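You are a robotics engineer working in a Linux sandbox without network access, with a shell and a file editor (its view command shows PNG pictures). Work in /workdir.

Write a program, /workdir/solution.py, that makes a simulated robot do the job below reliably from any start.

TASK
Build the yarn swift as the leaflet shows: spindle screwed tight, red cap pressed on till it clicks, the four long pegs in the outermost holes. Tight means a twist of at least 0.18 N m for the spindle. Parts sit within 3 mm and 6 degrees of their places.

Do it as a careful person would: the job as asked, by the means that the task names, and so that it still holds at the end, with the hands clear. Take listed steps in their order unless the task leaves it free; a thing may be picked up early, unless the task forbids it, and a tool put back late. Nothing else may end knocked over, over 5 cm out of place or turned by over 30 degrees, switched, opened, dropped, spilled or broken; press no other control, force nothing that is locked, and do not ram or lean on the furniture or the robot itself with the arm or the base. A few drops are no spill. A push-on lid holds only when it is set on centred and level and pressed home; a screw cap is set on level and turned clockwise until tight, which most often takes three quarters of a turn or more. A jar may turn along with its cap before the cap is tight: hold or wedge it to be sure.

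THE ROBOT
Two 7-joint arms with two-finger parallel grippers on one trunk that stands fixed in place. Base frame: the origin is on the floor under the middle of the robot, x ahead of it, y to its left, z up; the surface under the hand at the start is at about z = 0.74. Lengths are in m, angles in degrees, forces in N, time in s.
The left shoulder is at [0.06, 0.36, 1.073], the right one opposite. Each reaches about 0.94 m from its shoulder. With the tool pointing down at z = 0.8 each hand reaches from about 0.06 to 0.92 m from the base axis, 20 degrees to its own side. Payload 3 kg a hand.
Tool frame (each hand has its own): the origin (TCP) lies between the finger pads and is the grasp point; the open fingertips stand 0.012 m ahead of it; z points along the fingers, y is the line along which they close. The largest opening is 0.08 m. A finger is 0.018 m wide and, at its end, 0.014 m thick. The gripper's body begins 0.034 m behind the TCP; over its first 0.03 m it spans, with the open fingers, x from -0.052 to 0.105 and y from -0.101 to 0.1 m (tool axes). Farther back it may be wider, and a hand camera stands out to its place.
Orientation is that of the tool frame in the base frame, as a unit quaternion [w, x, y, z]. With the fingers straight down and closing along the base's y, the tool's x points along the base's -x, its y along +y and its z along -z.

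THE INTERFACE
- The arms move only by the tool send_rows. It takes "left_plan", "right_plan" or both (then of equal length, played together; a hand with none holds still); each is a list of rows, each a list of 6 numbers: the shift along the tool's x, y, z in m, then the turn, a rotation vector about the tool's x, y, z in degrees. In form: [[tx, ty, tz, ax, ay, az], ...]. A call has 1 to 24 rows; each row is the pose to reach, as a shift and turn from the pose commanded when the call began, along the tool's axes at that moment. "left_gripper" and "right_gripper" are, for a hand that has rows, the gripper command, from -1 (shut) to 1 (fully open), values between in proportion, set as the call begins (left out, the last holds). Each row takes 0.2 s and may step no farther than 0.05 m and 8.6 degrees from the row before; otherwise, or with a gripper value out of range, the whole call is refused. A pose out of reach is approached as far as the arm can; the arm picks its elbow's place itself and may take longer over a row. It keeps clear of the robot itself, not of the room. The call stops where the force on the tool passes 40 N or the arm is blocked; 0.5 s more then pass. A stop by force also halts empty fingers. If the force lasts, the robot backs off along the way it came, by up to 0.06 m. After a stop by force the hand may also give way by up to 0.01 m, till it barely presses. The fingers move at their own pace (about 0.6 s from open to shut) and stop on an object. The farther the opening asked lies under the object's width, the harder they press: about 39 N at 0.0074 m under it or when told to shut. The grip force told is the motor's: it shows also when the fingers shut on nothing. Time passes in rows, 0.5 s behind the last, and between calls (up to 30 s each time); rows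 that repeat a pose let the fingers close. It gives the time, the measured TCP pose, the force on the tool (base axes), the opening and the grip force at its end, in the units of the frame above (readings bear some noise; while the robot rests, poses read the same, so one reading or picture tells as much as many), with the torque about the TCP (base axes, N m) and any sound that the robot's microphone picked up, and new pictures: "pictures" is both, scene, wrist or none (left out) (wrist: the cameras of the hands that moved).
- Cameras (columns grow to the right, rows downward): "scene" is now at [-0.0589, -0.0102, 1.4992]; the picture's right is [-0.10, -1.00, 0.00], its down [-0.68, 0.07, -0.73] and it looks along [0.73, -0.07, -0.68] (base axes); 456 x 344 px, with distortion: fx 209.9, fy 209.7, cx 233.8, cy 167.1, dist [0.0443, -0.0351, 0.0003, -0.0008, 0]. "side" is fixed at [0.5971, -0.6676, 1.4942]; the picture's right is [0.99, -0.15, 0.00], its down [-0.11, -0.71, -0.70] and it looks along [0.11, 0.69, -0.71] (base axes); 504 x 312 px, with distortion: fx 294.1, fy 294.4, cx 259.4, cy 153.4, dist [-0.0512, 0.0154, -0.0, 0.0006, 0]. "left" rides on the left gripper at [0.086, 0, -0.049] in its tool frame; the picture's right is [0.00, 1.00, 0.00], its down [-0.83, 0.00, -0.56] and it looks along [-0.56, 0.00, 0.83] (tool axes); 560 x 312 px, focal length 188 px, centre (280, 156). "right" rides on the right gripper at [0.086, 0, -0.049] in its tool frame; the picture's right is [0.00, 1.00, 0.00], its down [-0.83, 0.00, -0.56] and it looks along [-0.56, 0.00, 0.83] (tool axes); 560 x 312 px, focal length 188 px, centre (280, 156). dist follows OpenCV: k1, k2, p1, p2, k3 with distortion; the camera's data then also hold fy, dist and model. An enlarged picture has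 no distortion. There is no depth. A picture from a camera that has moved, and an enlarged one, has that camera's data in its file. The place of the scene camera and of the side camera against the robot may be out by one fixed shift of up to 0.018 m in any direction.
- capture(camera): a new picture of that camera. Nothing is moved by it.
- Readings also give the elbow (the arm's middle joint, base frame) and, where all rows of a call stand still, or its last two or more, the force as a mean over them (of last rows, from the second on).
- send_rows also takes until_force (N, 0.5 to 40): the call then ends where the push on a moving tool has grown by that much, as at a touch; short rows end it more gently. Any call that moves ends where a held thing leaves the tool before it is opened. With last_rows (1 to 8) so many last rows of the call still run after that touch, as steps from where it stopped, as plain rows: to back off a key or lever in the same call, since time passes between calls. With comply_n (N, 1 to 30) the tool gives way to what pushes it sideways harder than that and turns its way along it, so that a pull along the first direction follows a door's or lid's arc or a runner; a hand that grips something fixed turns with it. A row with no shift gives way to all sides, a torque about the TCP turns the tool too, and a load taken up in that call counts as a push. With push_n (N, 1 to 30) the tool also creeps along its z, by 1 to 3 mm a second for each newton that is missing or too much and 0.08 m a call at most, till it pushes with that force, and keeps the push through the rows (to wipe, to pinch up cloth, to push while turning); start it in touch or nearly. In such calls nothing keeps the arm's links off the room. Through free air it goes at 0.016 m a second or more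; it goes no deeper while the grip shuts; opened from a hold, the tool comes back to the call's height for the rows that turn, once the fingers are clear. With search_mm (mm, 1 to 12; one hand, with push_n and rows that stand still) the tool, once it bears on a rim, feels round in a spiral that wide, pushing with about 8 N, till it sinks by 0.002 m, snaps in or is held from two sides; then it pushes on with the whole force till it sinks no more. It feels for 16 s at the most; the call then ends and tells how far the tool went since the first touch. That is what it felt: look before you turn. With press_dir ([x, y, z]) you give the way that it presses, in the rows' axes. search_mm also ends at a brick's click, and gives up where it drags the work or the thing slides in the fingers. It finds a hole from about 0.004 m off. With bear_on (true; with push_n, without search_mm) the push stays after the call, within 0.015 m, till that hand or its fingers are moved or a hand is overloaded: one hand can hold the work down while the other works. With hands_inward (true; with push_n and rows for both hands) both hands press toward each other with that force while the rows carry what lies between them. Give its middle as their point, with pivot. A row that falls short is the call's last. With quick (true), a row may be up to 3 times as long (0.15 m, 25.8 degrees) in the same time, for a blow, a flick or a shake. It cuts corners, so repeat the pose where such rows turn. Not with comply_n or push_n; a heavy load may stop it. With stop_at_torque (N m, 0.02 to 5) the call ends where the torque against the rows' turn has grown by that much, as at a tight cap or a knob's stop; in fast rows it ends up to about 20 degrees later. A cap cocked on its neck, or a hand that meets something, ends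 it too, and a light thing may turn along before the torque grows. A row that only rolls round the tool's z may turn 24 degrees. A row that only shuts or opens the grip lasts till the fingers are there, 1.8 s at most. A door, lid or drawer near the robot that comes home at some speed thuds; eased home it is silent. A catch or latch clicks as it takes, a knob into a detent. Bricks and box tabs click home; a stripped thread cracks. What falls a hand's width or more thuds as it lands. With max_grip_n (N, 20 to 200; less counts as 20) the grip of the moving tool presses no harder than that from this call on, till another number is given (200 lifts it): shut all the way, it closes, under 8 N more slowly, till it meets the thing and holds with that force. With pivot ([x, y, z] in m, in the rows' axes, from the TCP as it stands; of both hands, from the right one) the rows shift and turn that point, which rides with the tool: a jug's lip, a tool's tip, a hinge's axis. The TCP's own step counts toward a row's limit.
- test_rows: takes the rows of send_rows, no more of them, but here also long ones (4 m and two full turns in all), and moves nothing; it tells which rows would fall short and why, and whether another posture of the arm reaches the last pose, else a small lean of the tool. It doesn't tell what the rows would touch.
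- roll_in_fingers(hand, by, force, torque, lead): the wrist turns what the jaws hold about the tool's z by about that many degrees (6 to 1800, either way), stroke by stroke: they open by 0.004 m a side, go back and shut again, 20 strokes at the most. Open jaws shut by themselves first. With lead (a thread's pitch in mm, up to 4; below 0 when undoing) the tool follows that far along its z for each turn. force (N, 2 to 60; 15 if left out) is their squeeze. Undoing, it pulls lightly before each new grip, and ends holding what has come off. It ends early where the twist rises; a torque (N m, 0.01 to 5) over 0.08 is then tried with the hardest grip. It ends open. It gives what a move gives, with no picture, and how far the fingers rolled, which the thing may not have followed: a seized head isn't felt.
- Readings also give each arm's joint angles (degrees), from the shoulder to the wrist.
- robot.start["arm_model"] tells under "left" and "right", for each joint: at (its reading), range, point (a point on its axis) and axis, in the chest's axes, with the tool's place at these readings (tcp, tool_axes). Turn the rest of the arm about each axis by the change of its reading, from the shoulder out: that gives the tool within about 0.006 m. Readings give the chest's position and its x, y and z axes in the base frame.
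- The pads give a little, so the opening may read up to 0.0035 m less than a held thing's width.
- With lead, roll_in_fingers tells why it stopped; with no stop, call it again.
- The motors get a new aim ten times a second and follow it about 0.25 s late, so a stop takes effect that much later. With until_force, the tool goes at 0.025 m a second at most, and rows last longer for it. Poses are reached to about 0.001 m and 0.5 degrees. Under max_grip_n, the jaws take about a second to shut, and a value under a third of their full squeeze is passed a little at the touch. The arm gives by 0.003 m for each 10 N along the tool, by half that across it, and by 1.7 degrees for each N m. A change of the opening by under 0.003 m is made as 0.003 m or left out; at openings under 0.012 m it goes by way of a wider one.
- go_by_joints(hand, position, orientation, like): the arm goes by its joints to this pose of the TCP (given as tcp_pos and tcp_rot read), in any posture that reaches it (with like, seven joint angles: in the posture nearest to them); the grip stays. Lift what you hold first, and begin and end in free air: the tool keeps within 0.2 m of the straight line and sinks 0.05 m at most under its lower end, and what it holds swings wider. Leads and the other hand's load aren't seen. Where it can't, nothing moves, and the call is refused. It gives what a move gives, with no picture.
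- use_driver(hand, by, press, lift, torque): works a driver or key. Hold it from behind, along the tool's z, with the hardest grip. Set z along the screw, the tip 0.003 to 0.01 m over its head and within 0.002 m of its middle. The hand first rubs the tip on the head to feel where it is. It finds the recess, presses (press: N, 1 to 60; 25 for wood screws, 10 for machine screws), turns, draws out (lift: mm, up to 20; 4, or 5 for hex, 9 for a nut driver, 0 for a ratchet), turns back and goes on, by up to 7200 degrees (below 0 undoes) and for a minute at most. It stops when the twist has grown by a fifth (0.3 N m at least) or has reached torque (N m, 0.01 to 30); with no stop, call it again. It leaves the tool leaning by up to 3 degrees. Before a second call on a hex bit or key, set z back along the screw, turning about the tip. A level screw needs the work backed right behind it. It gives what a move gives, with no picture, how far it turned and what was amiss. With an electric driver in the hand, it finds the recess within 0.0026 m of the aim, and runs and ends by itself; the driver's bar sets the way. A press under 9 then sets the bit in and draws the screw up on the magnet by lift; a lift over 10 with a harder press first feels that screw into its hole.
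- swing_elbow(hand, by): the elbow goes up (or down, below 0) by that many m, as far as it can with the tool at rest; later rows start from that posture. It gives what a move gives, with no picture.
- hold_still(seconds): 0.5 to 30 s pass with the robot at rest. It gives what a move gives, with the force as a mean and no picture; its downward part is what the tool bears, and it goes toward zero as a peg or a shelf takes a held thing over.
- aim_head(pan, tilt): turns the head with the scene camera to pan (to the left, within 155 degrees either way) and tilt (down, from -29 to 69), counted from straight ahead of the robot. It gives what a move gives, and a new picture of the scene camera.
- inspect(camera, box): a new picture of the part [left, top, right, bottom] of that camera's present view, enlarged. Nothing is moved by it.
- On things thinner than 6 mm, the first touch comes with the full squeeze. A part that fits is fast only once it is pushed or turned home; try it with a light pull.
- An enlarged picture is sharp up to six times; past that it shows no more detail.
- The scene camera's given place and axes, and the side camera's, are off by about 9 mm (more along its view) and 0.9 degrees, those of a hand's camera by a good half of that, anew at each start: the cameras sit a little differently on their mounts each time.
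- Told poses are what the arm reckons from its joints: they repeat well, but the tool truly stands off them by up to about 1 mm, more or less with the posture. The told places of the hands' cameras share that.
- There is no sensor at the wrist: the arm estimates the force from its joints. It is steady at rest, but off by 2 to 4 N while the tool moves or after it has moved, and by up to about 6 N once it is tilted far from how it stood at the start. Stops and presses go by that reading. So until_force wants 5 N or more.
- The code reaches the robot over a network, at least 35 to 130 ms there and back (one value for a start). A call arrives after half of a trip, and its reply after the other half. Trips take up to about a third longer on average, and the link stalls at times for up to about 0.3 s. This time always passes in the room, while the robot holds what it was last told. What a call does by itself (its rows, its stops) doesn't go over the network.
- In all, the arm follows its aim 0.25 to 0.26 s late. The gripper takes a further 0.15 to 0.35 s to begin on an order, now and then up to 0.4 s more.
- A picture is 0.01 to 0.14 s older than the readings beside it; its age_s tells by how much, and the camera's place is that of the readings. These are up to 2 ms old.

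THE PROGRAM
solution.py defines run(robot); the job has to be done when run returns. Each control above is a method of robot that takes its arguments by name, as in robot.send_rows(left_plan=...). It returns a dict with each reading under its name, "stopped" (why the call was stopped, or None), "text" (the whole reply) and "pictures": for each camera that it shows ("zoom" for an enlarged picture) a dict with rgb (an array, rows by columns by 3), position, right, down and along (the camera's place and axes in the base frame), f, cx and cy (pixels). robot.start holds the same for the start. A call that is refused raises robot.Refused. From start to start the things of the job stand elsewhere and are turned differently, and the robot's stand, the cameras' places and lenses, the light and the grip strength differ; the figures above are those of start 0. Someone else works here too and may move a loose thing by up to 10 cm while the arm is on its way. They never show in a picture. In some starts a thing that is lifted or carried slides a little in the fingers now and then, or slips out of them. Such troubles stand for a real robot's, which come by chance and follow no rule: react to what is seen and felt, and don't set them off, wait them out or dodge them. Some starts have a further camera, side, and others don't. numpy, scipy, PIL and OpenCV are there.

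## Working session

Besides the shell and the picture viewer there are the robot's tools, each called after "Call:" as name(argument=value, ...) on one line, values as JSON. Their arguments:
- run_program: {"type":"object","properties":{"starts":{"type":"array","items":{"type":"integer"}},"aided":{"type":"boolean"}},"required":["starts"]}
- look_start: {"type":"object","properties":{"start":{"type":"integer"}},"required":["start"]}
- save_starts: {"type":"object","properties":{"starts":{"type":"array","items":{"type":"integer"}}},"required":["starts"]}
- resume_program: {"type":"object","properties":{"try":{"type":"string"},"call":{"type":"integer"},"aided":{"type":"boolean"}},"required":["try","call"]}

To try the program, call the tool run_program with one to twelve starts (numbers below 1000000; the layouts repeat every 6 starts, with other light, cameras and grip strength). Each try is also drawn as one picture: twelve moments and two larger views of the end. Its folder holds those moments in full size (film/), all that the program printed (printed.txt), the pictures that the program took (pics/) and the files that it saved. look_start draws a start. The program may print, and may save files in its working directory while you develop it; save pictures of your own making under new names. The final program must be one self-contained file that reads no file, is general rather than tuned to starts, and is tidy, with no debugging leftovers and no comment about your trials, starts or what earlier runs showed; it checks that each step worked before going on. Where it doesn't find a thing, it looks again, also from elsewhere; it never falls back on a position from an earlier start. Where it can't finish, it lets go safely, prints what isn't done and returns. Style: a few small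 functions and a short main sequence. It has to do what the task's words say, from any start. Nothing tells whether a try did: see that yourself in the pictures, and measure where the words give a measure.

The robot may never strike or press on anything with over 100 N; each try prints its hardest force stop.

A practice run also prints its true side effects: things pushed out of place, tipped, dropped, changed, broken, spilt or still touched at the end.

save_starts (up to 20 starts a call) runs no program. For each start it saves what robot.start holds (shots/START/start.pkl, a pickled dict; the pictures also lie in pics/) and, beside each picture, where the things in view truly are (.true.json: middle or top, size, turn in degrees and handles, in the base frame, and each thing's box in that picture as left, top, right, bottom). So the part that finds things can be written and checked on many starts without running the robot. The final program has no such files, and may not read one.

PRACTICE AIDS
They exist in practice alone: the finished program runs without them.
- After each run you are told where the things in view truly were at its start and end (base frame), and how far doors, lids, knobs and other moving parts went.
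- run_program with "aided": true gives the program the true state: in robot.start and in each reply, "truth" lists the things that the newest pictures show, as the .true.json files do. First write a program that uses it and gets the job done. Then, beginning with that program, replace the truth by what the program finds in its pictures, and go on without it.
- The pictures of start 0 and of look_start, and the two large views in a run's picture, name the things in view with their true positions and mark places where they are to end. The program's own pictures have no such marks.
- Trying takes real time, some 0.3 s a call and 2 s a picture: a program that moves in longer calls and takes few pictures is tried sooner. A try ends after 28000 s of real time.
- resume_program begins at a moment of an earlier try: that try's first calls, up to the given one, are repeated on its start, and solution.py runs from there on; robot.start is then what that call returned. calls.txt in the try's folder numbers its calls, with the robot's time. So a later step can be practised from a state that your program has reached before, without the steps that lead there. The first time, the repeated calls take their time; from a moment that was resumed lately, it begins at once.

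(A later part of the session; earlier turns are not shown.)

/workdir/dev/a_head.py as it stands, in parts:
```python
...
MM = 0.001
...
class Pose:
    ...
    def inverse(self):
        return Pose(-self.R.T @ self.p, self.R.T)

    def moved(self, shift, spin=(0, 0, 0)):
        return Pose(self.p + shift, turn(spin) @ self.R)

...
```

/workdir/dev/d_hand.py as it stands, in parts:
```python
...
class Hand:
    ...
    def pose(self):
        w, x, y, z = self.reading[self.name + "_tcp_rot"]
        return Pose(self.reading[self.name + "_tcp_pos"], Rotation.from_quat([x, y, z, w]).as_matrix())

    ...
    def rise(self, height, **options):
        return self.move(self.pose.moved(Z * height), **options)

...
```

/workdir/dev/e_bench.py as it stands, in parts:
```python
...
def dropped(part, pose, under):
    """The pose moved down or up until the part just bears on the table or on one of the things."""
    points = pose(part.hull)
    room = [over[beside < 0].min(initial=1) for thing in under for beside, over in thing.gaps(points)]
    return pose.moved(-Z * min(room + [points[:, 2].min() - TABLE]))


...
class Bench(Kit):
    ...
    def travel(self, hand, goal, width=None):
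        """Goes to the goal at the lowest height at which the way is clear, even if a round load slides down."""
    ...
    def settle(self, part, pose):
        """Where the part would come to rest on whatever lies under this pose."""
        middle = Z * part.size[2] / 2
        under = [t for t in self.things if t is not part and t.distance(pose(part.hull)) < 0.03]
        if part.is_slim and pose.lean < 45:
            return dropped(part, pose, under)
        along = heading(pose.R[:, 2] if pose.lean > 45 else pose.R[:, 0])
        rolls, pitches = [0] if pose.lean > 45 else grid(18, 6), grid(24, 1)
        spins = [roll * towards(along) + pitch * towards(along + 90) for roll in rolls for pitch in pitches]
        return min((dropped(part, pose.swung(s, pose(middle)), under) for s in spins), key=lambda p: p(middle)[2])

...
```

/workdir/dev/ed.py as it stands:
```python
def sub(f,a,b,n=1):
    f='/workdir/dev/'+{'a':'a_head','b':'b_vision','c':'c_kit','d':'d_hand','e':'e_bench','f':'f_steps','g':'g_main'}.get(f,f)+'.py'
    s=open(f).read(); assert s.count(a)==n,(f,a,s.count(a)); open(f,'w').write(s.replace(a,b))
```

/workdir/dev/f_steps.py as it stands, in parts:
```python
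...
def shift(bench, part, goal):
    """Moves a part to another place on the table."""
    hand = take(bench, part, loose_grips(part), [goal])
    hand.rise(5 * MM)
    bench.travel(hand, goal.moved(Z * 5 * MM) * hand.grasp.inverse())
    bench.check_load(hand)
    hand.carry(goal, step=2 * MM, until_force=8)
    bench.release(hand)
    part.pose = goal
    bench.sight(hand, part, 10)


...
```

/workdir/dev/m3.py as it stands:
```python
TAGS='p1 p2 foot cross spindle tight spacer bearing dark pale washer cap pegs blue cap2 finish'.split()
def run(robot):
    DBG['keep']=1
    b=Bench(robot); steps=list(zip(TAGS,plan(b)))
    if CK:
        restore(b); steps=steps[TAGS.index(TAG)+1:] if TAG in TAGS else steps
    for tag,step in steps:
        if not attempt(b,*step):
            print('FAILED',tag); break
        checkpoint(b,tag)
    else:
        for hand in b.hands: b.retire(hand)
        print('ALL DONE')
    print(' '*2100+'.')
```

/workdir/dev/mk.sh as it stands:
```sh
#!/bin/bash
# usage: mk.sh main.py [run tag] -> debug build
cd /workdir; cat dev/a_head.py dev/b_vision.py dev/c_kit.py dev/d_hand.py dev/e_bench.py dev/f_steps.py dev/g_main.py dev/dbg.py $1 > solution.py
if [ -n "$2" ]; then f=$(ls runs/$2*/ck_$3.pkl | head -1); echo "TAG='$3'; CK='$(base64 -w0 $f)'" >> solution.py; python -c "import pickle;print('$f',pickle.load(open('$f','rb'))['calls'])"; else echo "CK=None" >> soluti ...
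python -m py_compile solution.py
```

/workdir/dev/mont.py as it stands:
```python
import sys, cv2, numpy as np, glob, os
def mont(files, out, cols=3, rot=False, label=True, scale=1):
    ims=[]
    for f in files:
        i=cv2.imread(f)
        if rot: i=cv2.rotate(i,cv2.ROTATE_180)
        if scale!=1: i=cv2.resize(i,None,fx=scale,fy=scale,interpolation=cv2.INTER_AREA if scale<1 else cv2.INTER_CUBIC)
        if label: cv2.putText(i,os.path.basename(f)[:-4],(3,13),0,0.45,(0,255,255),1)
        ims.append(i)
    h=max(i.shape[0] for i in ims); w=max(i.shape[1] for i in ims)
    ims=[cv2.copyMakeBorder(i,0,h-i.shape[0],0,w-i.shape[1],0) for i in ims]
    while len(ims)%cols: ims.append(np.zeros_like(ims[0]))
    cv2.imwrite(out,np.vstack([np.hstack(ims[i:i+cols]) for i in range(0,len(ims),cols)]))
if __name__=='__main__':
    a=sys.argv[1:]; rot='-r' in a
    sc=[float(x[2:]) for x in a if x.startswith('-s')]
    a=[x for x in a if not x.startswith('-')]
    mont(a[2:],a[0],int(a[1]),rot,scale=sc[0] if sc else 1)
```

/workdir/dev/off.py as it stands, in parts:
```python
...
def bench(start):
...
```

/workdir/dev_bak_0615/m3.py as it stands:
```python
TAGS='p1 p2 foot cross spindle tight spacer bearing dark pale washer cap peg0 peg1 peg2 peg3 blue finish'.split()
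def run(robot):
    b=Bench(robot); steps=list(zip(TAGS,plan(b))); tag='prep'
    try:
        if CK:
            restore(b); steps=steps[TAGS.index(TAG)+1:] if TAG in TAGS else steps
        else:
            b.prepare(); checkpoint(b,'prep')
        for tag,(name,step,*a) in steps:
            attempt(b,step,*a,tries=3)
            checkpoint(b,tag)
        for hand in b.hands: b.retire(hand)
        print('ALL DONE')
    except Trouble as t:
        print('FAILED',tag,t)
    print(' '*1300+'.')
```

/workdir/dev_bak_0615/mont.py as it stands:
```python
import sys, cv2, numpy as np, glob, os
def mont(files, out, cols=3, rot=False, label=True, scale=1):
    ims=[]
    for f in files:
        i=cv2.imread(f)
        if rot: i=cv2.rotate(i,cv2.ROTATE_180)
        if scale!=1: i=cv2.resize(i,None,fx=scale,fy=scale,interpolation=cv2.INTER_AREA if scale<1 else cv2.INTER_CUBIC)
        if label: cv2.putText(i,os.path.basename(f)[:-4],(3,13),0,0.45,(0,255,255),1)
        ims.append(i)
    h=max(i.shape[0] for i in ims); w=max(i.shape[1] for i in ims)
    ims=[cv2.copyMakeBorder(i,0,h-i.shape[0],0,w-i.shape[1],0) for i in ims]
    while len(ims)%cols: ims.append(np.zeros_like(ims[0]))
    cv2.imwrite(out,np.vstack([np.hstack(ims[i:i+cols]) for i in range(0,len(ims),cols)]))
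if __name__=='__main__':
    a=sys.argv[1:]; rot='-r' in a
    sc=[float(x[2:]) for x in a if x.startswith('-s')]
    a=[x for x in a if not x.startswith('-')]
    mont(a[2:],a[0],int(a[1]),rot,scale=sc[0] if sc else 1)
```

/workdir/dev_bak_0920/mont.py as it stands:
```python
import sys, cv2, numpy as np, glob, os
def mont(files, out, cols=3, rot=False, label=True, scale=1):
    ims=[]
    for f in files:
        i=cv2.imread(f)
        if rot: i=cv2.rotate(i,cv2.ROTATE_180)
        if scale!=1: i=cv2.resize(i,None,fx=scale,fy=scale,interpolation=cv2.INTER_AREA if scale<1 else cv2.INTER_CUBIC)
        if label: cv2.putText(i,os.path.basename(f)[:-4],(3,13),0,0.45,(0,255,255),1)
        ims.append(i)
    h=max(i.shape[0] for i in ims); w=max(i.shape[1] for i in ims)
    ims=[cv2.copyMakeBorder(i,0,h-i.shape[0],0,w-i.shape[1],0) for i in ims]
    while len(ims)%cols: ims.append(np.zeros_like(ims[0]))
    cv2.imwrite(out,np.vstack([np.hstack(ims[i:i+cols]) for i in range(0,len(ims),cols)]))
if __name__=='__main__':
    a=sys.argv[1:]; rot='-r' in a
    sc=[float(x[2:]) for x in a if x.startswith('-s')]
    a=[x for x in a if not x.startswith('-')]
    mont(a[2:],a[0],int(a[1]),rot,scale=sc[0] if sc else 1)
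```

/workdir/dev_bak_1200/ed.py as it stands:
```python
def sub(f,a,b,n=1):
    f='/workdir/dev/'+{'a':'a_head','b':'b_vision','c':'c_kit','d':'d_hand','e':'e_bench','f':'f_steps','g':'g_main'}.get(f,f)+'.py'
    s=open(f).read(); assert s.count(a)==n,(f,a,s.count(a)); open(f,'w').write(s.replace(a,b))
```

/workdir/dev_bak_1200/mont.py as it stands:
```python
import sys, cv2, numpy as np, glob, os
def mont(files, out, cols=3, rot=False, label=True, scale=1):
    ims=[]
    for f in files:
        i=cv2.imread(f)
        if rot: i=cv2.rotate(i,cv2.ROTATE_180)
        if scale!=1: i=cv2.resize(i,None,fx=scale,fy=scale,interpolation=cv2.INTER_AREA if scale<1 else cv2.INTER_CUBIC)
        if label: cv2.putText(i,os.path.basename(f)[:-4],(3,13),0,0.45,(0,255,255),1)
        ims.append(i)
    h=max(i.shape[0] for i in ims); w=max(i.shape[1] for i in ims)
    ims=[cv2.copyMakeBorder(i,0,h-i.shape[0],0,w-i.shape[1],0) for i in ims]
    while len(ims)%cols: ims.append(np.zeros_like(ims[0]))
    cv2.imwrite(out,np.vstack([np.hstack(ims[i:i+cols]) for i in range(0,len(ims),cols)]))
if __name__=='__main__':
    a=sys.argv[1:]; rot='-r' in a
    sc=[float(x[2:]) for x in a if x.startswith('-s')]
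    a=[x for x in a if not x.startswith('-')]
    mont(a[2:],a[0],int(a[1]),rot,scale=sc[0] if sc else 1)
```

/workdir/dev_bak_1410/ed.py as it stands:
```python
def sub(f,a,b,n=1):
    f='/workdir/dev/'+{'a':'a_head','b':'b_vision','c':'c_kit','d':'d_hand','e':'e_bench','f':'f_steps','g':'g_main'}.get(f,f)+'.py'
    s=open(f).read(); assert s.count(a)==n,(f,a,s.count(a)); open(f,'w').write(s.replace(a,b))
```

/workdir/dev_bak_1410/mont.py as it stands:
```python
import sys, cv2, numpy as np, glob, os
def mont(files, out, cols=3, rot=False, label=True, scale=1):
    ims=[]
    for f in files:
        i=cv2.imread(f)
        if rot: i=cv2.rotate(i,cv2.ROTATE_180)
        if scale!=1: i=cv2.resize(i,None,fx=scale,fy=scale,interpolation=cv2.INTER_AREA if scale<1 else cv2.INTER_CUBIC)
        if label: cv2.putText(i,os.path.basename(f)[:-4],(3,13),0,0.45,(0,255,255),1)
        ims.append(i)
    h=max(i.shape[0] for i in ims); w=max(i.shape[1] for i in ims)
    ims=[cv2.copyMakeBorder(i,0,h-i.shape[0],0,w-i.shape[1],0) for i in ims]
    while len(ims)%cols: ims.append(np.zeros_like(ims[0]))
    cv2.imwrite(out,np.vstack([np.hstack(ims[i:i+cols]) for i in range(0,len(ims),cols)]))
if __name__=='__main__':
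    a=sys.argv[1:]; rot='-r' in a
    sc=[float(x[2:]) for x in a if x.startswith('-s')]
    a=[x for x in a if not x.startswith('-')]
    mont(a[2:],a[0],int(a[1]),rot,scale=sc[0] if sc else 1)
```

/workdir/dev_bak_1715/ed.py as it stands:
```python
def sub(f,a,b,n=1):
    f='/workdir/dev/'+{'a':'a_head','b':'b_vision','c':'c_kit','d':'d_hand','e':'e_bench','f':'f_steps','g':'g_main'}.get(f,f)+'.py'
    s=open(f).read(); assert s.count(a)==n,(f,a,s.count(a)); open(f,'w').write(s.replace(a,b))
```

```bash
cd /workdir; grep -v calib runs/072_start46/printed.txt | sed -n 4,34p | cut -c1-150; P=runs/065_start48/pics; ls $P/*.png | xargs -n1 basename | head -24 | tr '\n' ' '
```

```text
  fit 4 top washer q=0.23 (0.8354 -0.3748 0.7721 yaw -94.71 lean 0.01) true [0.83, -0.37] bot 0.759 yaw 179.0 tilt 90
top washer: the top washer is not seen where it should be
CHECKPOINT trouble21 21
  fit 5 parts board q=0.99 (0.8053 -0.3138 0.7398 yaw -94.51 lean 0.23) true [0.805, -0.314] bot 0.740 yaw -95.0 tilt 0 ['0.99']
  fit 6 peg holder q=0.90 (0.7046 0.3117 0.7390 yaw -1.07 lean 1.71) true [0.705, 0.311] bot 0.740 yaw -91.0 tilt 0 ['0.90']
  fit 7 dark arm q=0.83 (0.6814 -0.0211 0.7904 yaw -51.75 lean 0.88) true [0.682, -0.02] bot 0.791 yaw -52.0 tilt 0 find
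  fit 8 top washer q=0.29 (0.8303 -0.3694 0.7727 yaw -80.60 lean 1.08) true [0.83, -0.37] bot 0.759 yaw 179.0 tilt 90 find
  fit 9 top washer q=0.41 (0.8321 -0.3757 0.7749 yaw -142.51 lean 55.47) true [0.83, -0.37] bot 0.759 yaw 179.0 tilt 90 find
  fit 10 top washer q=0.39 (0.6789 -0.0262 0.7669 yaw -51.01 lean 30.70) true [0.83, -0.37] bot 0.759 yaw 179.0 tilt 90 find
  fit 11 top washer q=0.30 (0.6477 -0.0152 0.8153 yaw 37.36 lean 87.78) true [0.83, -0.37] bot 0.759 yaw 179.0 tilt 90 find
  fit 12 top washer q=0.31 (0.6814 -0.0171 0.8166 yaw -152.04 lean 111.35) true [0.83, -0.37] bot 0.759 yaw 179.0 tilt 90 find
  fit 13 top washer q=0.38 (0.7171 0.0177 0.7510 yaw 172.99 lean 52.92) true [0.83, -0.37] bot 0.759 yaw 179.0 tilt 90 find
  fit 14 top washer q=0.41 (0.8348 -0.3799 0.7633 yaw -104.37 lean 1.51) true [0.83, -0.37] bot 0.759 yaw 179.0 tilt 90 find
  fit 15 top washer q=0.88 (0.8296 -0.3721 0.7773 yaw -172.04 lean 90.30) true [0.83, -0.37] bot 0.759 yaw 179.0 tilt 90 find
  fit 16 top washer q=0.17 (0.8306 -0.3747 0.7771 yaw 94.00 lean 64.70) true [0.83, -0.37] bot 0.759 yaw 179.0 tilt 90
top washer: the top washer is not seen where it should be
CHECKPOINT trouble48 48
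  fit 17 parts board q=0.99 (0.8056 -0.3145 0.7406 yaw -94.69 lean 0.36) true [0.805, -0.314] bot 0.740 yaw -95.0 tilt 0 ['0.99']
  fit 18 peg holder q=0.84 (0.7049 0.3123 0.7403 yaw -1.30 lean 1.40) true [0.705, 0.311] bot 0.740 yaw -91.0 tilt 0 ['0.84']
  fit 19 peg holder q=0.65 (0.7056 0.3124 0.7398 yaw -1.25 lean 1.11) true [0.705, 0.311] bot 0.740 yaw -91.0 tilt 0 ['0.65']
  fit 20 peg holder q=0.34 (0.7866 0.7468 0.7410 yaw -0.23 lean 0.02) true [0.705, 0.311] bot 0.740 yaw -91.0 tilt 0 ['0.34']
  fit 21 dark arm q=0.78 (0.6819 -0.0197 0.7909 yaw -51.68 lean 1.20) true [0.682, -0.02] bot 0.791 yaw -52.0 tilt 0 find
  fit 22 top washer q=0.40 (0.8389 -0.3811 0.7775 yaw 143.00 lean 88.90) true [0.83, -0.37] bot 0.759 yaw 179.0 tilt 90 find
  fit 23 top washer q=0.42 (0.6786 -0.0243 0.7713 yaw 179.03 lean 56.39) true [0.83, -0.37] bot 0.759 yaw 179.0 tilt 90 find
  fit 24 top washer q=0.24 (0.6447 -0.0171 0.8149 yaw 34.69 lean 81.58) true [0.83, -0.37] bot 0.759 yaw 179.0 tilt 90 find
  fit 25 top washer q=0.28 (0.6763 0.0040 0.8165 yaw -162.59 lean 114.00) true [0.83, -0.37] bot 0.759 yaw 179.0 tilt 90 find
  fit 26 top washer q=0.42 (0.7169 0.0277 0.7542 yaw -20.04 lean 91.17) true [0.83, -0.37] bot 0.759 yaw 179.0 tilt 90 find
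  fit 27 top washer q=0.82 (0.8306 -0.3710 0.7744 yaw -4.19 lean 90.11) true [0.83, -0.37] bot 0.759 yaw 179.0 tilt 90 find
  fit 28 top washer q=0.22 (0.8303 -0.3741 0.7752 yaw 94.19 lean 67.37) true [0.83, -0.37] bot 0.759 yaw 179.0 tilt 90
top washer: the top washer is not seen where it should be
CHECKPOINT trouble74 74
000_left.png 000_right.png 000_scene.png 000_side.png 010_zoom.png 011_zoom.png 012_zoom.png 013_zoom.png 014_right.png 015_left.png 016_zoom.png 017_zoom.png 018_zoom.png 019_zoom.png 021_zoom.png 022_zoom.png 023_zoom.png 024_zoom.png 026_zoom.png 027_zoom.png 028_zoom.png 037_zoom.png 051_right.png 052_left.png xargs: basename: terminated by signal 13
```

View /workdir/runs/065_start48/film.png

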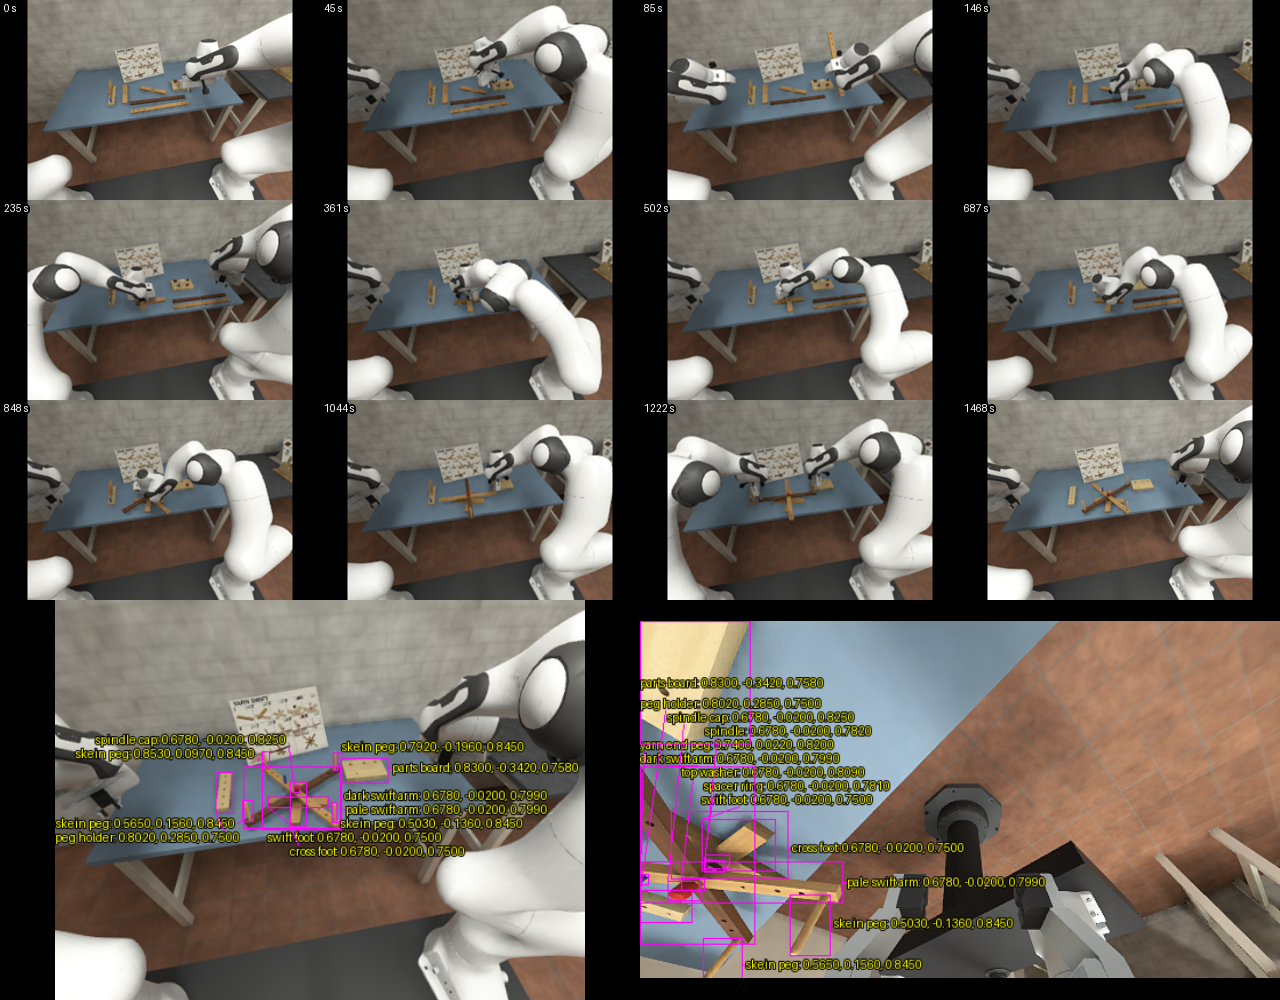

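```bash
cd /workdir; cat > /tmp/e6.py <<'EOF'
exec(open('/workdir/dev/ed.py').read())
sub('e','''        if part.is_slim and pose.lean < 45:
            return dropped(part, pose, under)
''','''        if part.is_slim if pose.lean < 45 else part.is_ring:
            return dropped(part, pose, under)
''')
EOF
python /tmp/e6.py; sed 's/    for tag,step in steps:/    for tag,step in steps[:1]:/' dev/m3.py > dev/m10.py; dev/mk.sh dev/m10.py; sed -n 24,40p runs/065_start48/calls.txt | tr '\n' ';'; P=runs/065_start48/pics; cat $P/037_zoom.json; python dev/mont.py pics/a.png 2 $P/014_right.png $P/037_zoom.png $P/051_right.png $P/052_left.png
```

```text
24 39.5 s send_rows;25 45.3 s send_rows;26 50.5 s send_rows;27 54.9 s send_rows;28 55.0 s inspect;29 57.8 s send_rows;30 60.1 s send_rows;31 61.9 s send_rows;32 62.9 s send_rows;33 67.0 s send_rows;34 71.2 s send_rows;35 75.4 s send_rows;36 79.8 s send_rows;37 83.6 s send_rows;38 83.7 s capture;39 83.8 s capture;40 84.5 s inspect;{"position": [0.5909, -0.055, 0.8798], "right": [0.9994, 0.0354, -0.0054], "down": [0.0323, -0.8271, 0.561], "along": [0.0155, -0.5608, -0.8278], "f": 243.0, "cx": 253.5, "cy": 201.8, "age_s": 0.09}
```

Call:
run_program(starts=[48], aided=true)

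```text
start 48: the program ran to its end; ended at 83 s after 41 calls; force stops 0; side effects: none; picture: runs/073_start48/film.png
truly, at the start (base frame, m): swift foot middle [0.806, -0.067, 0.75], turned -117.0 degrees; cross foot middle [0.804, 0.177, 0.75], turned 2.0 degrees; spacer ring middle [0.867, -0.288, 0.777], turned -92.0 degrees; bearing washer middle [0.865, -0.353, 0.774], turned -92.0 degrees; top washer middle [0.864, -0.408, 0.774], turned -92.0 degrees; dark swift arm middle [0.678, -0.097, 0.748], turned -90.0 degrees; pale swift arm middle [0.594, -0.103, 0.748], turned -88.0 degrees; skein peg middle [0.757, 0.283, 0.798], turned -87.0 degrees; skein peg middle [0.802, 0.285, 0.798], turned -87.0 degrees; skein peg middle [0.847, 0.287, 0.798], turned -87.0 degrees; skein peg middle [0.892, 0.289, 0.798], turned -87.0 degrees; yarn end peg middle [0.712, 0.281, 0.773], turned -87.0 degrees; spindle middle [0.796, -0.301, 0.786], turned -92.0 degrees; spindle cap middle [0.794, -0.381, 0.776], turned -92.0 degrees; parts board middle [0.83, -0.342, 0.758], turned -92.0 degrees
truly, at the end (base frame, m): swift foot middle [0.806, -0.067, 0.75], turned -117.0 degrees; cross foot middle [0.804, 0.177, 0.75], turned 2.0 degrees; spacer ring middle [0.867, -0.288, 0.777], turned -92.0 degrees; bearing washer middle [0.865, -0.353, 0.774], turned -92.0 degrees; top washer middle [0.864, -0.408, 0.774], turned -92.0 degrees; dark swift arm middle [0.678, -0.097, 0.748], turned -90.0 degrees; pale swift arm middle [0.575, -0.44, 0.748], turned -90.0 degrees; skein peg middle [0.757, 0.283, 0.798], turned -87.0 degrees; skein peg middle [0.802, 0.285, 0.798], turned -87.0 degrees; skein peg middle [0.847, 0.287, 0.798], turned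 -87.0 degrees; skein peg middle [0.892, 0.289, 0.798], turned -87.0 degrees; yarn end peg middle [0.712, 0.281, 0.773], turned -87.0 degrees; spindle middle [0.796, -0.301, 0.786], turned -92.0 degrees; spindle cap middle [0.794, -0.381, 0.776], turned -92.0 degrees; parts board middle [0.83, -0.342, 0.758], turned -92.0 degrees; peg holder middle [0.802, 0.285, 0.75], turned -87.0 degrees
 '0.28', '0.27']
  fit 12 pale arm q=0.98 (0.5932 -0.1034 0.7405 yaw 92.14 lean 0.09) true [0.594, -0.103] bot 0.740 yaw -88.0 tilt 0
  fit 13 held pale arm q=0.97 (0.5739 -0.4394 0.7442 yaw 89.93 lean 0.51) true [0.575, -0.439] bot 0.743 yaw -90.0 tilt 0
  fit 14 pale arm q=0.98 (0.5739 -0.4402 0.7404 yaw 89.93 lean 0.10) true [0.575, -0.44] bot 0.740 yaw -90.0 tilt 0
CHECKPOINT p1 39
ALL DONE
                                                                                                                                                                                                                                                                                                                                                                                                                                                                                                                                                                                                                                                                                                                                                                                                                                                                                                                                                                                                                                                                                                                                                                                                                                                                                                                                                                                                                                                                                                                                                                                                                                                                        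                                                                                                                                                                                                                                                                                                                                                                                                                                                                                                            .
```

```bash
cd /workdir; cp final_v1.py solution.py; grep -v calib runs/073_start48/printed.txt | cut -c1-260 | head -50; cat runs/073_start48/joints.txt | head -40
```

```text
  fit 1 parts board q=0.76 (0.8305 -0.3445 0.7399 yaw 88.41 lean 0.41) true [0.83, -0.342] bot 0.740 yaw -92.0 tilt 0 ['0.76']
  fit 2 parts board q=0.48 (0.8608 0.7568 0.7400 yaw -0.33 lean 0.08) true [0.83, -0.342] bot 0.740 yaw -92.0 tilt 0 ['0.48']
  fit 3 parts board q=0.40 (0.8630 -0.3169 0.7367 yaw 177.95 lean 1.48) true [0.83, -0.342] bot 0.740 yaw -92.0 tilt 0 ['0.40']
  fit 4 parts board q=0.01 (0.8408 0.7623 0.7407 yaw 89.64 lean 0.13) true [0.83, -0.342] bot 0.740 yaw -92.0 tilt 0 ['0.01']
  fit 5 dark arm q=0.88 (0.6780 -0.0990 0.7387 yaw 89.68 lean 0.29) true [0.678, -0.097] bot 0.740 yaw -90.0 tilt 0 ['0.88']
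  fit 6 dark arm q=0.22 (0.6320 0.7392 0.7401 yaw 0.11 lean 0.23) true [0.678, -0.097] bot 0.740 yaw -90.0 tilt 0 ['0.22']
  fit 7 pale arm q=0.99 (0.5935 -0.1057 0.7395 yaw 91.84 lean 0.39) true [0.594, -0.103] bot 0.740 yaw -88.0 tilt 0 ['0.99']
  fit 8 swift foot q=0.97 (0.8060 -0.0689 0.7380 yaw 63.13 lean 0.57) true [0.806, -0.067] bot 0.740 yaw -117.0 tilt 0 ['0.57', '0.97', '0.79']
  fit 9 cross foot q=0.99 (0.8041 0.1773 0.7394 yaw 1.78 lean 1.38) true [0.804, 0.177] bot 0.740 yaw 2.0 tilt 0 ['0.56', '0.50', '0.99']
  fit 10 peg holder q=0.66 (0.8023 0.2860 0.7408 yaw 2.39 lean 1.25) true [0.802, 0.285] bot 0.740 yaw -87.0 tilt 0 ['0.66', '0.42', '0.53']
  fit 11 peg holder q=0.38 (0.8824 0.7480 0.7401 yaw 179.61 lean 0.12) true [0.802, 0.285] bot 0.740 yaw -87.0 tilt 0 ['0.38', '0.28', '0.27']
  fit 12 pale arm q=0.98 (0.5932 -0.1034 0.7405 yaw 92.14 lean 0.09) true [0.594, -0.103] bot 0.740 yaw -88.0 tilt 0
  fit 13 held pale arm q=0.97 (0.5739 -0.4394 0.7442 yaw 89.93 lean 0.51) true [0.575, -0.439] bot 0.743 yaw -90.0 tilt 0
  fit 14 pale arm q=0.98 (0.5739 -0.4402 0.7404 yaw 89.93 lean 0.10) true [0.575, -0.44] bot 0.740 yaw -90.0 tilt 0
CHECKPOINT p1 39
ALL DONE
                                                                                                                                                                                                                                                                    
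1 r [2.5, -18.8, 4.5, 149.3, 1.9, 49.6, 5.6] [ 0.4666 -0.3099  1.005 ] -180
2 r [11.8, -6.9, 5.8, 133.7, -20.0, 60.8, -61.3] [ 0.5184 -0.2645  1.0228] -90
3 r [12.8, -9.5, -2.1, 146.3, -51.1, 8.9, -121.1] [ 0.5694 -0.22    1.0398] 0
4 l [-35.6, -22.1, -0.1, 141.9, 0.0, 60.3, -35.6] [0.4011 0.6048 1.0707] 180
5 l [-13.5, -19.8, 11.8, 142.6, -17.3, 58.2, -80.3] [0.4835 0.4176 1.056 ] 93
6 l [-2.3, -10.2, 13.3, 147.6, -42.7, 6.5, -127.5] [0.5692 0.2197 1.0412] -0
24 l [-2.8, -4.5, -14.3, 138.4, -1.6, 45.9, -150.7] [0.5189 0.5008 0.9797] 45
25 r [15.3, 16.4, 6.7, 108.3, -9.7, 73.2, -19.5] [ 0.5831 -0.1801  0.9799] -134
26 r [28.3, 16.5, -6.1, 120.9, 2.4, 42.5, 108.9] [ 0.5945 -0.1409  0.9198] -268
27 r [27.7, 26.6, -5.2, 121.4, 4.2, 32.0, 107.6] [ 0.5942 -0.141   0.831 ] -268
29 r [27.2, 32.6, -4.4, 119.8, 5.2, 28.0, 106.7] [ 0.5942 -0.1386  0.7863] -268
30 r [27.0, 36.7, -4.0, 118.4, 5.8, 25.2, 106.3] [ 0.5944 -0.138   0.7565] -268
31 r [27.0, 36.7, -4.0, 118.4, 5.8, 25.2, 106.4] [ 0.5943 -0.1381  0.7565] -268
32 r [27.2, 36.1, -4.2, 118.7, 5.7, 25.7, 106.4] [ 0.5941 -0.1384  0.7613] -268
33 r [-5.4, 31.2, -6.0, 129.4, 9.8, 20.0, 70.2] [ 0.5738 -0.4749  0.7596] -270
34 r [-4.4, 31.0, -6.8, 129.5, 9.2, 20.1, 71.1] [ 0.5742 -0.4736  0.7611] -270
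36 r [-5.3, 31.6, -6.0, 129.6, 10.0, 19.0, 70.2] [ 0.5737 -0.4747  0.757 ] -270
37 r [-5.3, 31.6, -5.9, 129.6, 10.0, 19.0, 70.1] [ 0.5737 -0.4746  0.7569] -270
38 r [-2.8, 20.6, -9.1, 132.1, 7.2, 27.5, 72.2] [ 0.574 -0.475  0.832] -270
40 r [-8.0, 2.8, -6.5, 135.3, 0.8, 41.6, -27.7] [ 0.5489 -0.4861  0.9476] -167
41 r [-8.5, -4.2, -8.3, 138.2, -1.0, 46.0, -151.0] [ 0.5197 -0.4996  0.9796] -45
```

View /workdir/pics/a.png

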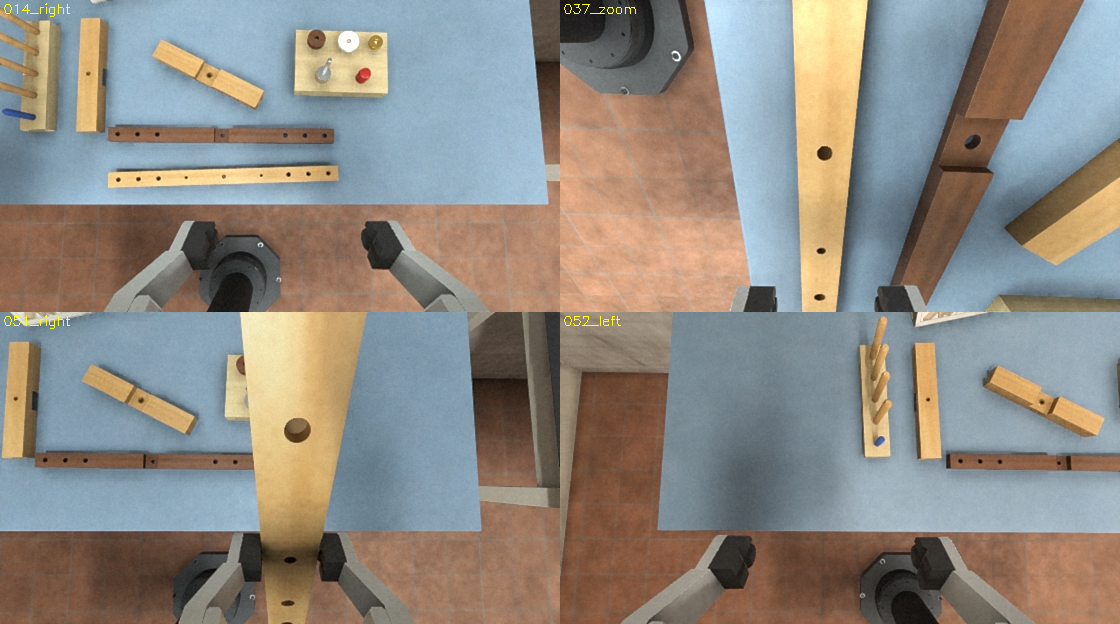

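```bash
cd /workdir; cat > solution.py <<'EOF'
def run(robot):
    print(robot.start["text"])
    robot.capture(camera="right"); robot.capture(camera="scene")
EOF
```

```text
(no output)
```

Call:
resume_program(try="065_start48", call=33)

```text
start 48: the program ran to its end; ended at 67 s after 2 calls; force stops 1, the hardest at 40 N; side effects: swift arm pale is still touched; picture: runs/074_start48/film.png
truly, at the start (base frame, m): swift foot middle [0.806, -0.067, 0.75], turned -117.0 degrees; cross foot middle [0.804, 0.177, 0.75], turned 2.0 degrees; spacer ring middle [0.867, -0.288, 0.777], turned -92.0 degrees; bearing washer middle [0.865, -0.353, 0.774], turned -92.0 degrees; top washer middle [0.864, -0.408, 0.774], turned -92.0 degrees; dark swift arm middle [0.678, -0.097, 0.748], turned -90.0 degrees; pale swift arm middle [0.594, -0.103, 0.748], turned -88.0 degrees; skein peg middle [0.757, 0.283, 0.798], turned -87.0 degrees; skein peg middle [0.802, 0.285, 0.798], turned -87.0 degrees; skein peg middle [0.847, 0.287, 0.798], turned -87.0 degrees; skein peg middle [0.892, 0.289, 0.798], turned -87.0 degrees; yarn end peg middle [0.712, 0.281, 0.773], turned -87.0 degrees; spindle middle [0.796, -0.301, 0.786], turned -92.0 degrees; spindle cap middle [0.794, -0.381, 0.776], turned -92.0 degrees; parts board middle [0.83, -0.342, 0.758], turned -92.0 degrees
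truly, at the end (base frame, m): swift foot middle [0.806, -0.067, 0.75], turned -117.0 degrees; cross foot middle [0.804, 0.177, 0.75], turned 2.0 degrees; spacer ring middle [0.867, -0.288, 0.777], turned -92.0 degrees; bearing washer middle [0.865, -0.353, 0.774], turned -92.0 degrees; top washer middle [0.864, -0.408, 0.774], turned -92.0 degrees; dark swift arm middle [0.678, -0.097, 0.748], turned -90.0 degrees; pale swift arm middle [0.571, -0.404, 0.748], turned -90.0 degrees; skein peg middle [0.757, 0.283, 0.798], turned -87.0 degrees; skein peg middle [0.802, 0.285, 0.798], turned -87.0 degrees; skein peg middle [0.847, 0.287, 0.798], turned -87.0 degrees; skein peg middle [0.892, 0.289, 0.798], turned -87.0 degrees; yarn end peg middle [0.712, 0.281, 0.773], turned -87.0 degrees; spindle middle [0.796, -0.301, 0.786], turned -92.0 degrees; spindle cap middle [0.794, -0.381, 0.776], turned -92.0 degrees; parts board middle [0.83, -0.342, 0.758], turned -92.0 degrees; peg holder middle [0.802, 0.285, 0.75], turned -87.0 degrees
time: 67.0
left_tcp_pos: [0.5188, 0.4994, 0.9793]
left_tcp_rot: [0.0, 0.924, 0.382, -0.001]
left_wrist_force: [0.3, 0.7, -0.5]
left_ft_torque: [0.02, 0.09, -0.09]
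left_opening: 0.0801
left_gripper_force: 0.1
left_joint angles: [-3.0, -4.5, -13.9, 138.4, -1.4, 46.0, -151.1]
left_elbow: [0.1139, 0.383, 1.394]
right_tcp_pos: [0.5711, -0.47, 0.7617]
right_tcp_rot: [0.002, 0.706, 0.708, 0.005]
right_wrist_force: [0.5, -3.0, 3.6]
right_ft_torque: [0.39, 0.12, 0.05]
right_opening: 0.0294
right_gripper_force: 33.5
right_joint angles: [-3.8, 30.5, -6.9, 130.7, 11.8, 18.8, 69.0]
right_elbow: [0.2902, -0.3851, 1.3039]
right joints allow a turn about the tool's z of: [80.0, -330.0]
chest position: [-0.0, 0.0001, 1.073]
chest axes: [[1.0, -0.0001, 0.0], [0.0001, 1.0, -0.0001], [0.0, 0.0001, 1.0]]
head pan, tilt: [-9.4, 43.4]
stops so far: 1, the hardest at 40 N
stopped in row 17 (right hand): the force on the tool passed its limit at 40 N (the readings are from after the stop); the commanded pose is now the measured one
```

```bash
cd /workdir; cp final_v1.py solution.py; python dev/mont.py pics/a.png 2 $(ls runs/074_start48/pics/*.png | tail -2)
```

```text
(no output)
```

View /workdir/pics/a.png

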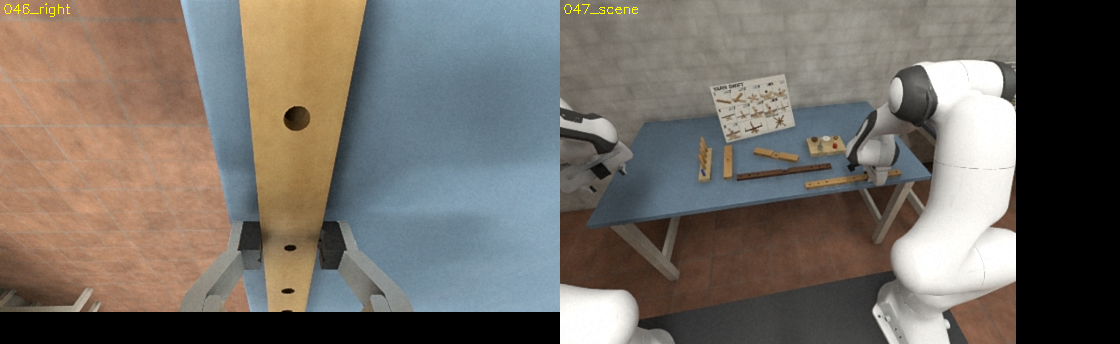

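```bash
cd /workdir; cat > /tmp/e7.py <<'EOF'
exec(open('/workdir/dev/ed.py').read())
sub('f','''    hand.rise(5 * MM)
    bench.travel(hand, goal.moved(Z * 5 * MM) * hand.grasp.inverse())
''','''    hand.rise(0.015, step=0.005)
    bench.travel(hand, goal.moved(Z * 0.015) * hand.grasp.inverse())
''')
EOF
python /tmp/e7.py; awk '/CHECKPOINT cap /{f=1} f' runs/063_start32/printed.txt | head -42 | cut -c1-210; P=runs/065_start50/pics; ls runs/063_start32 | head -5; ls runs/064_start41/pics 2>/dev/null | head -3
```

```text
CHECKPOINT cap 474
  fit 63 dark arm q=0.95 (0.6885 -0.0194 0.7909 yaw 130.22 lean 0.07) true [0.689, -0.02] bot 0.791 yaw -50.0 tilt 0
  fit 64 dark arm q=0.95 (0.6885 -0.0193 0.7907 yaw 90.10 lean 0.06) true [0.689, -0.02] bot 0.791 yaw -90.0 tilt 0
  fit 65 hole in the dark arm q=0.81 (0.6884 -0.2295 0.7906 yaw 90.00 lean 0.56) 
  fit 66 skein peg 1 q=0.88 (0.7668 0.3050 0.7460 yaw 30.21 lean 0.19) true [0.767, 0.305] bot 0.746 yaw -56.0 tilt 0
  fit 67 held skein peg 1 q=0.74 (0.6902 0.1623 0.8357 yaw 129.90 lean 0.23) true [0.69, 0.162] bot 0.836 yaw 43.0 tilt 0
  fit 68 held skein peg 1 q=0.84 (0.6889 0.1640 0.8168 yaw 130.38 lean 0.22) true [0.689, 0.164] bot 0.817 yaw 43.0 tilt 0
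  fit 69 hole in the dark arm q=0.74 (0.6895 0.1895 0.7900 yaw 89.63 lean 0.84) 
   push 19:0 16:1 13:0 11:2 10:4 8:6 5:5 3:6 0:5 -1:6 -2:10 -2:15 -2:19
  fit 70 skein peg 1 q=0.75 (0.6879 0.1888 0.7951 yaw 130.00 lean 0.60) true [0.688, 0.189] bot 0.793 yaw 42.0 tilt 1
skein pegs: the skein peg 1 does not sit in its place
CHECKPOINT trouble549 549
  fit 71 parts board q=0.99 (0.8132 -0.3117 0.7393 yaw -79.23 lean 0.00) true [0.813, -0.311] bot 0.740 yaw -79.0 tilt 0 ['0.99']
  fit 72 peg holder q=0.87 (0.8044 0.3300 0.7397 yaw 33.48 lean 0.63) true [0.804, 0.33] bot 0.740 yaw -56.0 tilt 0 ['0.87']
  fit 73 peg holder q=0.87 (0.8044 0.3300 0.7396 yaw 33.49 lean 0.66) true [0.804, 0.33] bot 0.740 yaw -56.0 tilt 0 ['0.87']
  fit 74 peg holder q=0.38 (0.8274 -0.0085 0.7404 yaw 0.35 lean 0.49) true [0.804, 0.33] bot 0.740 yaw -56.0 tilt 0 ['0.38']
  fit 75 peg holder q=0.54 (0.8297 -0.0253 0.7348 yaw 0.67 lean 1.06) true [0.804, 0.33] bot 0.740 yaw -56.0 tilt 0 ['0.54']
  fit 76 peg holder q=0.35 (0.9036 0.7454 0.7396 yaw 179.86 lean 0.20) true [0.804, 0.33] bot 0.740 yaw -56.0 tilt 0 ['0.35']
  fit 77 dark arm q=0.80 (0.6888 -0.0205 0.7907 yaw 90.25 lean 0.30) true [0.689, -0.02] bot 0.791 yaw -90.0 tilt 0 find
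  fit 78 hole in the dark arm q=0.81 (0.6892 -0.2295 0.7908 yaw 90.23 lean 0.46) 
  fit 79 skein peg 1 q=0.05 (0.7621 0.2949 0.7463 yaw 33.49 lean 1.65) true [0.804, 0.33] bot 0.746 yaw -56.0 tilt 0
skein pegs: the skein peg 1 is not seen where it should be
CHECKPOINT trouble573 573
  fit 80 parts board q=0.99 (0.8129 -0.3112 0.7387 yaw -79.18 lean 0.18) true [0.813, -0.311] bot 0.740 yaw -79.0 tilt 0 ['0.99']
  fit 81 peg holder q=0.82 (0.8048 0.3302 0.7399 yaw 33.43 lean 0.93) true [0.804, 0.33] bot 0.740 yaw -56.0 tilt 0 ['0.82']
  fit 82 peg holder q=0.81 (0.8048 0.3302 0.7399 yaw 33.43 lean 0.88) true [0.804, 0.33] bot 0.740 yaw -56.0 tilt 0 ['0.81']
  fit 83 peg holder q=0.39 (0.7971 -0.0175 0.7403 yaw -179.59 lean 0.18) true [0.804, 0.33] bot 0.740 yaw -56.0 tilt 0 ['0.39']
  fit 84 peg holder q=0.35 (0.8522 0.7467 0.7400 yaw 179.76 lean 0.07) true [0.804, 0.33] bot 0.740 yaw -56.0 tilt 0 ['0.35']
  fit 85 dark arm q=0.78 (0.6893 -0.0206 0.7908 yaw 90.32 lean 0.32) true [0.689, -0.02] bot 0.791 yaw -90.0 tilt 0 find
  fit 86 skein peg 1 q=0.22 (0.7448 0.2848 0.7460 yaw 40.91 lean 1.51) true [0.804, 0.33] bot 0.746 yaw -56.0 tilt 0 find
  fit 87 skein peg 1 q=0.68 (0.6879 0.1881 0.7925 yaw 128.61 lean 0.39) true [0.688, 0.189] bot 0.793 yaw 42.0 tilt 1 find
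  fit 88 dark arm q=0.88 (0.6889 -0.0205 0.7907 yaw 90.35 lean 0.30) true [0.689, -0.02] bot 0.791 yaw -90.0 tilt 0
  fit 89 dark arm q=0.96 (0.6889 -0.0202 0.7906 yaw -179.63 lean 0.03) true [0.689, -0.02] bot 0.791 yaw 0.0 tilt 0
  fit 90 hole in the pale arm q=0.98 (0.6876 -0.2303 0.7911 yaw -90.19 lean 0.30) 
  fit 91 skein peg 2 q=0.93 (0.8044 0.3298 0.7460 yaw 30.24 lean 0.30) true [0.804, 0.33] bot 0.746 yaw -56.0 tilt 0
  fit 92 held skein peg 2 q=0.82 (0.6907 0.1615 0.8352 yaw 130.08 lean 0.57) true [0.691, 0.162] bot 0.836 yaw 43.0 tilt 0
  fit 93 held skein peg 2 q=0.84 (0.6908 0.1624 0.8173 yaw 130.00 lean 0.25) true [0.691, 0.163] bot 0.818 yaw 43.0 tilt 0
  fit 94 hole in the pale arm q=0.90 (0.6904 0.1899 0.7911 yaw -90.67 lean 0.16) 
   push 19:0 16:0 14:0 11:0 9:2 7:4 6:6 4:6 1:6 -2:6 -3:8 -4:10 -5:14 -5:19
  fit 95 skein peg 2 q=0.85 (0.6893 0.1896 0.7921 yaw 130.00 lean 0.20) true [0.69, 0.189] bot 0.793 yaw 41.0 tilt 0
  fit 96 pale arm q=0.95 (0.6886 -0.0202 0.7909 yaw -90.20 lean 0.14) true [0.689, -0.02] bot 0.790 yaw 90.0 tilt 0
  fit 97 pale arm q=0.95 (0.6888 -0.0203 0.7909 yaw 0.36 lean 0.02) true [0.689, -0.02] bot 0.790 yaw -180.0 tilt 0
calls.txt
ck_bearing.pkl
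ck_blue.pkl
ck_cap.pkl
ck_cap2.pkl
```

```bash
cd /workdir; md5sum solution.py final_v1.py; ls dev; ls runs | tail -5; wc -l dev/[a-g]_*.py; cat dev/fin.sh
```

```text
fb1d6a4d26b094f3dfee1089dba714dc  solution.py
fb1d6a4d26b094f3dfee1089dba714dc  final_v1.py
a_head.py
b_vision.py
base.py
c_kit.py
d_hand.py
dbg.py
e_bench.py
ed.py
f_steps.py
fin.sh
fing.pkl
g_main.py
kin.py
m1.py
m10.py
m2.py
m3.py
m4.py
m5.py
m6.py
m7.py
m8.py
m9.py
mk.sh
mont.py
mounts.pkl
off.py
p.sh
q.sh
s.sh
show2.py
showlog.py
stats.py
t_a.py
t_b.py
t_cal.py
t_cal2.py
t_cal3.py
t_cap.py
t_col.py
t_dim.py
t_fing.py
t_fing2.py
t_fit.py
t_held.py
t_id.py
t_ik.py
t_ik2.py
t_moved.py
t_moved2.py
t_peg.py
t_reach.py
t_sp.py
t_surv.py
t_sw.py
vis.py
070_start46
071_start46
072_start46
073_start48
074_start48
   98 dev/a_head.py
  291 dev/b_vision.py
   95 dev/c_kit.py
  227 dev/d_hand.py
  410 dev/e_bench.py
  476 dev/f_steps.py
   62 dev/g_main.py
 1659 total
#!/bin/bash
# final build without debugging
cd /workdir; cat dev/a_head.py dev/b_vision.py dev/c_kit.py dev/d_hand.py dev/e_bench.py dev/f_steps.py dev/g_main.py | grep -v '# DEBUG' > solution.py
python -m py_compile solution.py; wc solution.py; grep -n "DBG\|log_fit" solution.py
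```

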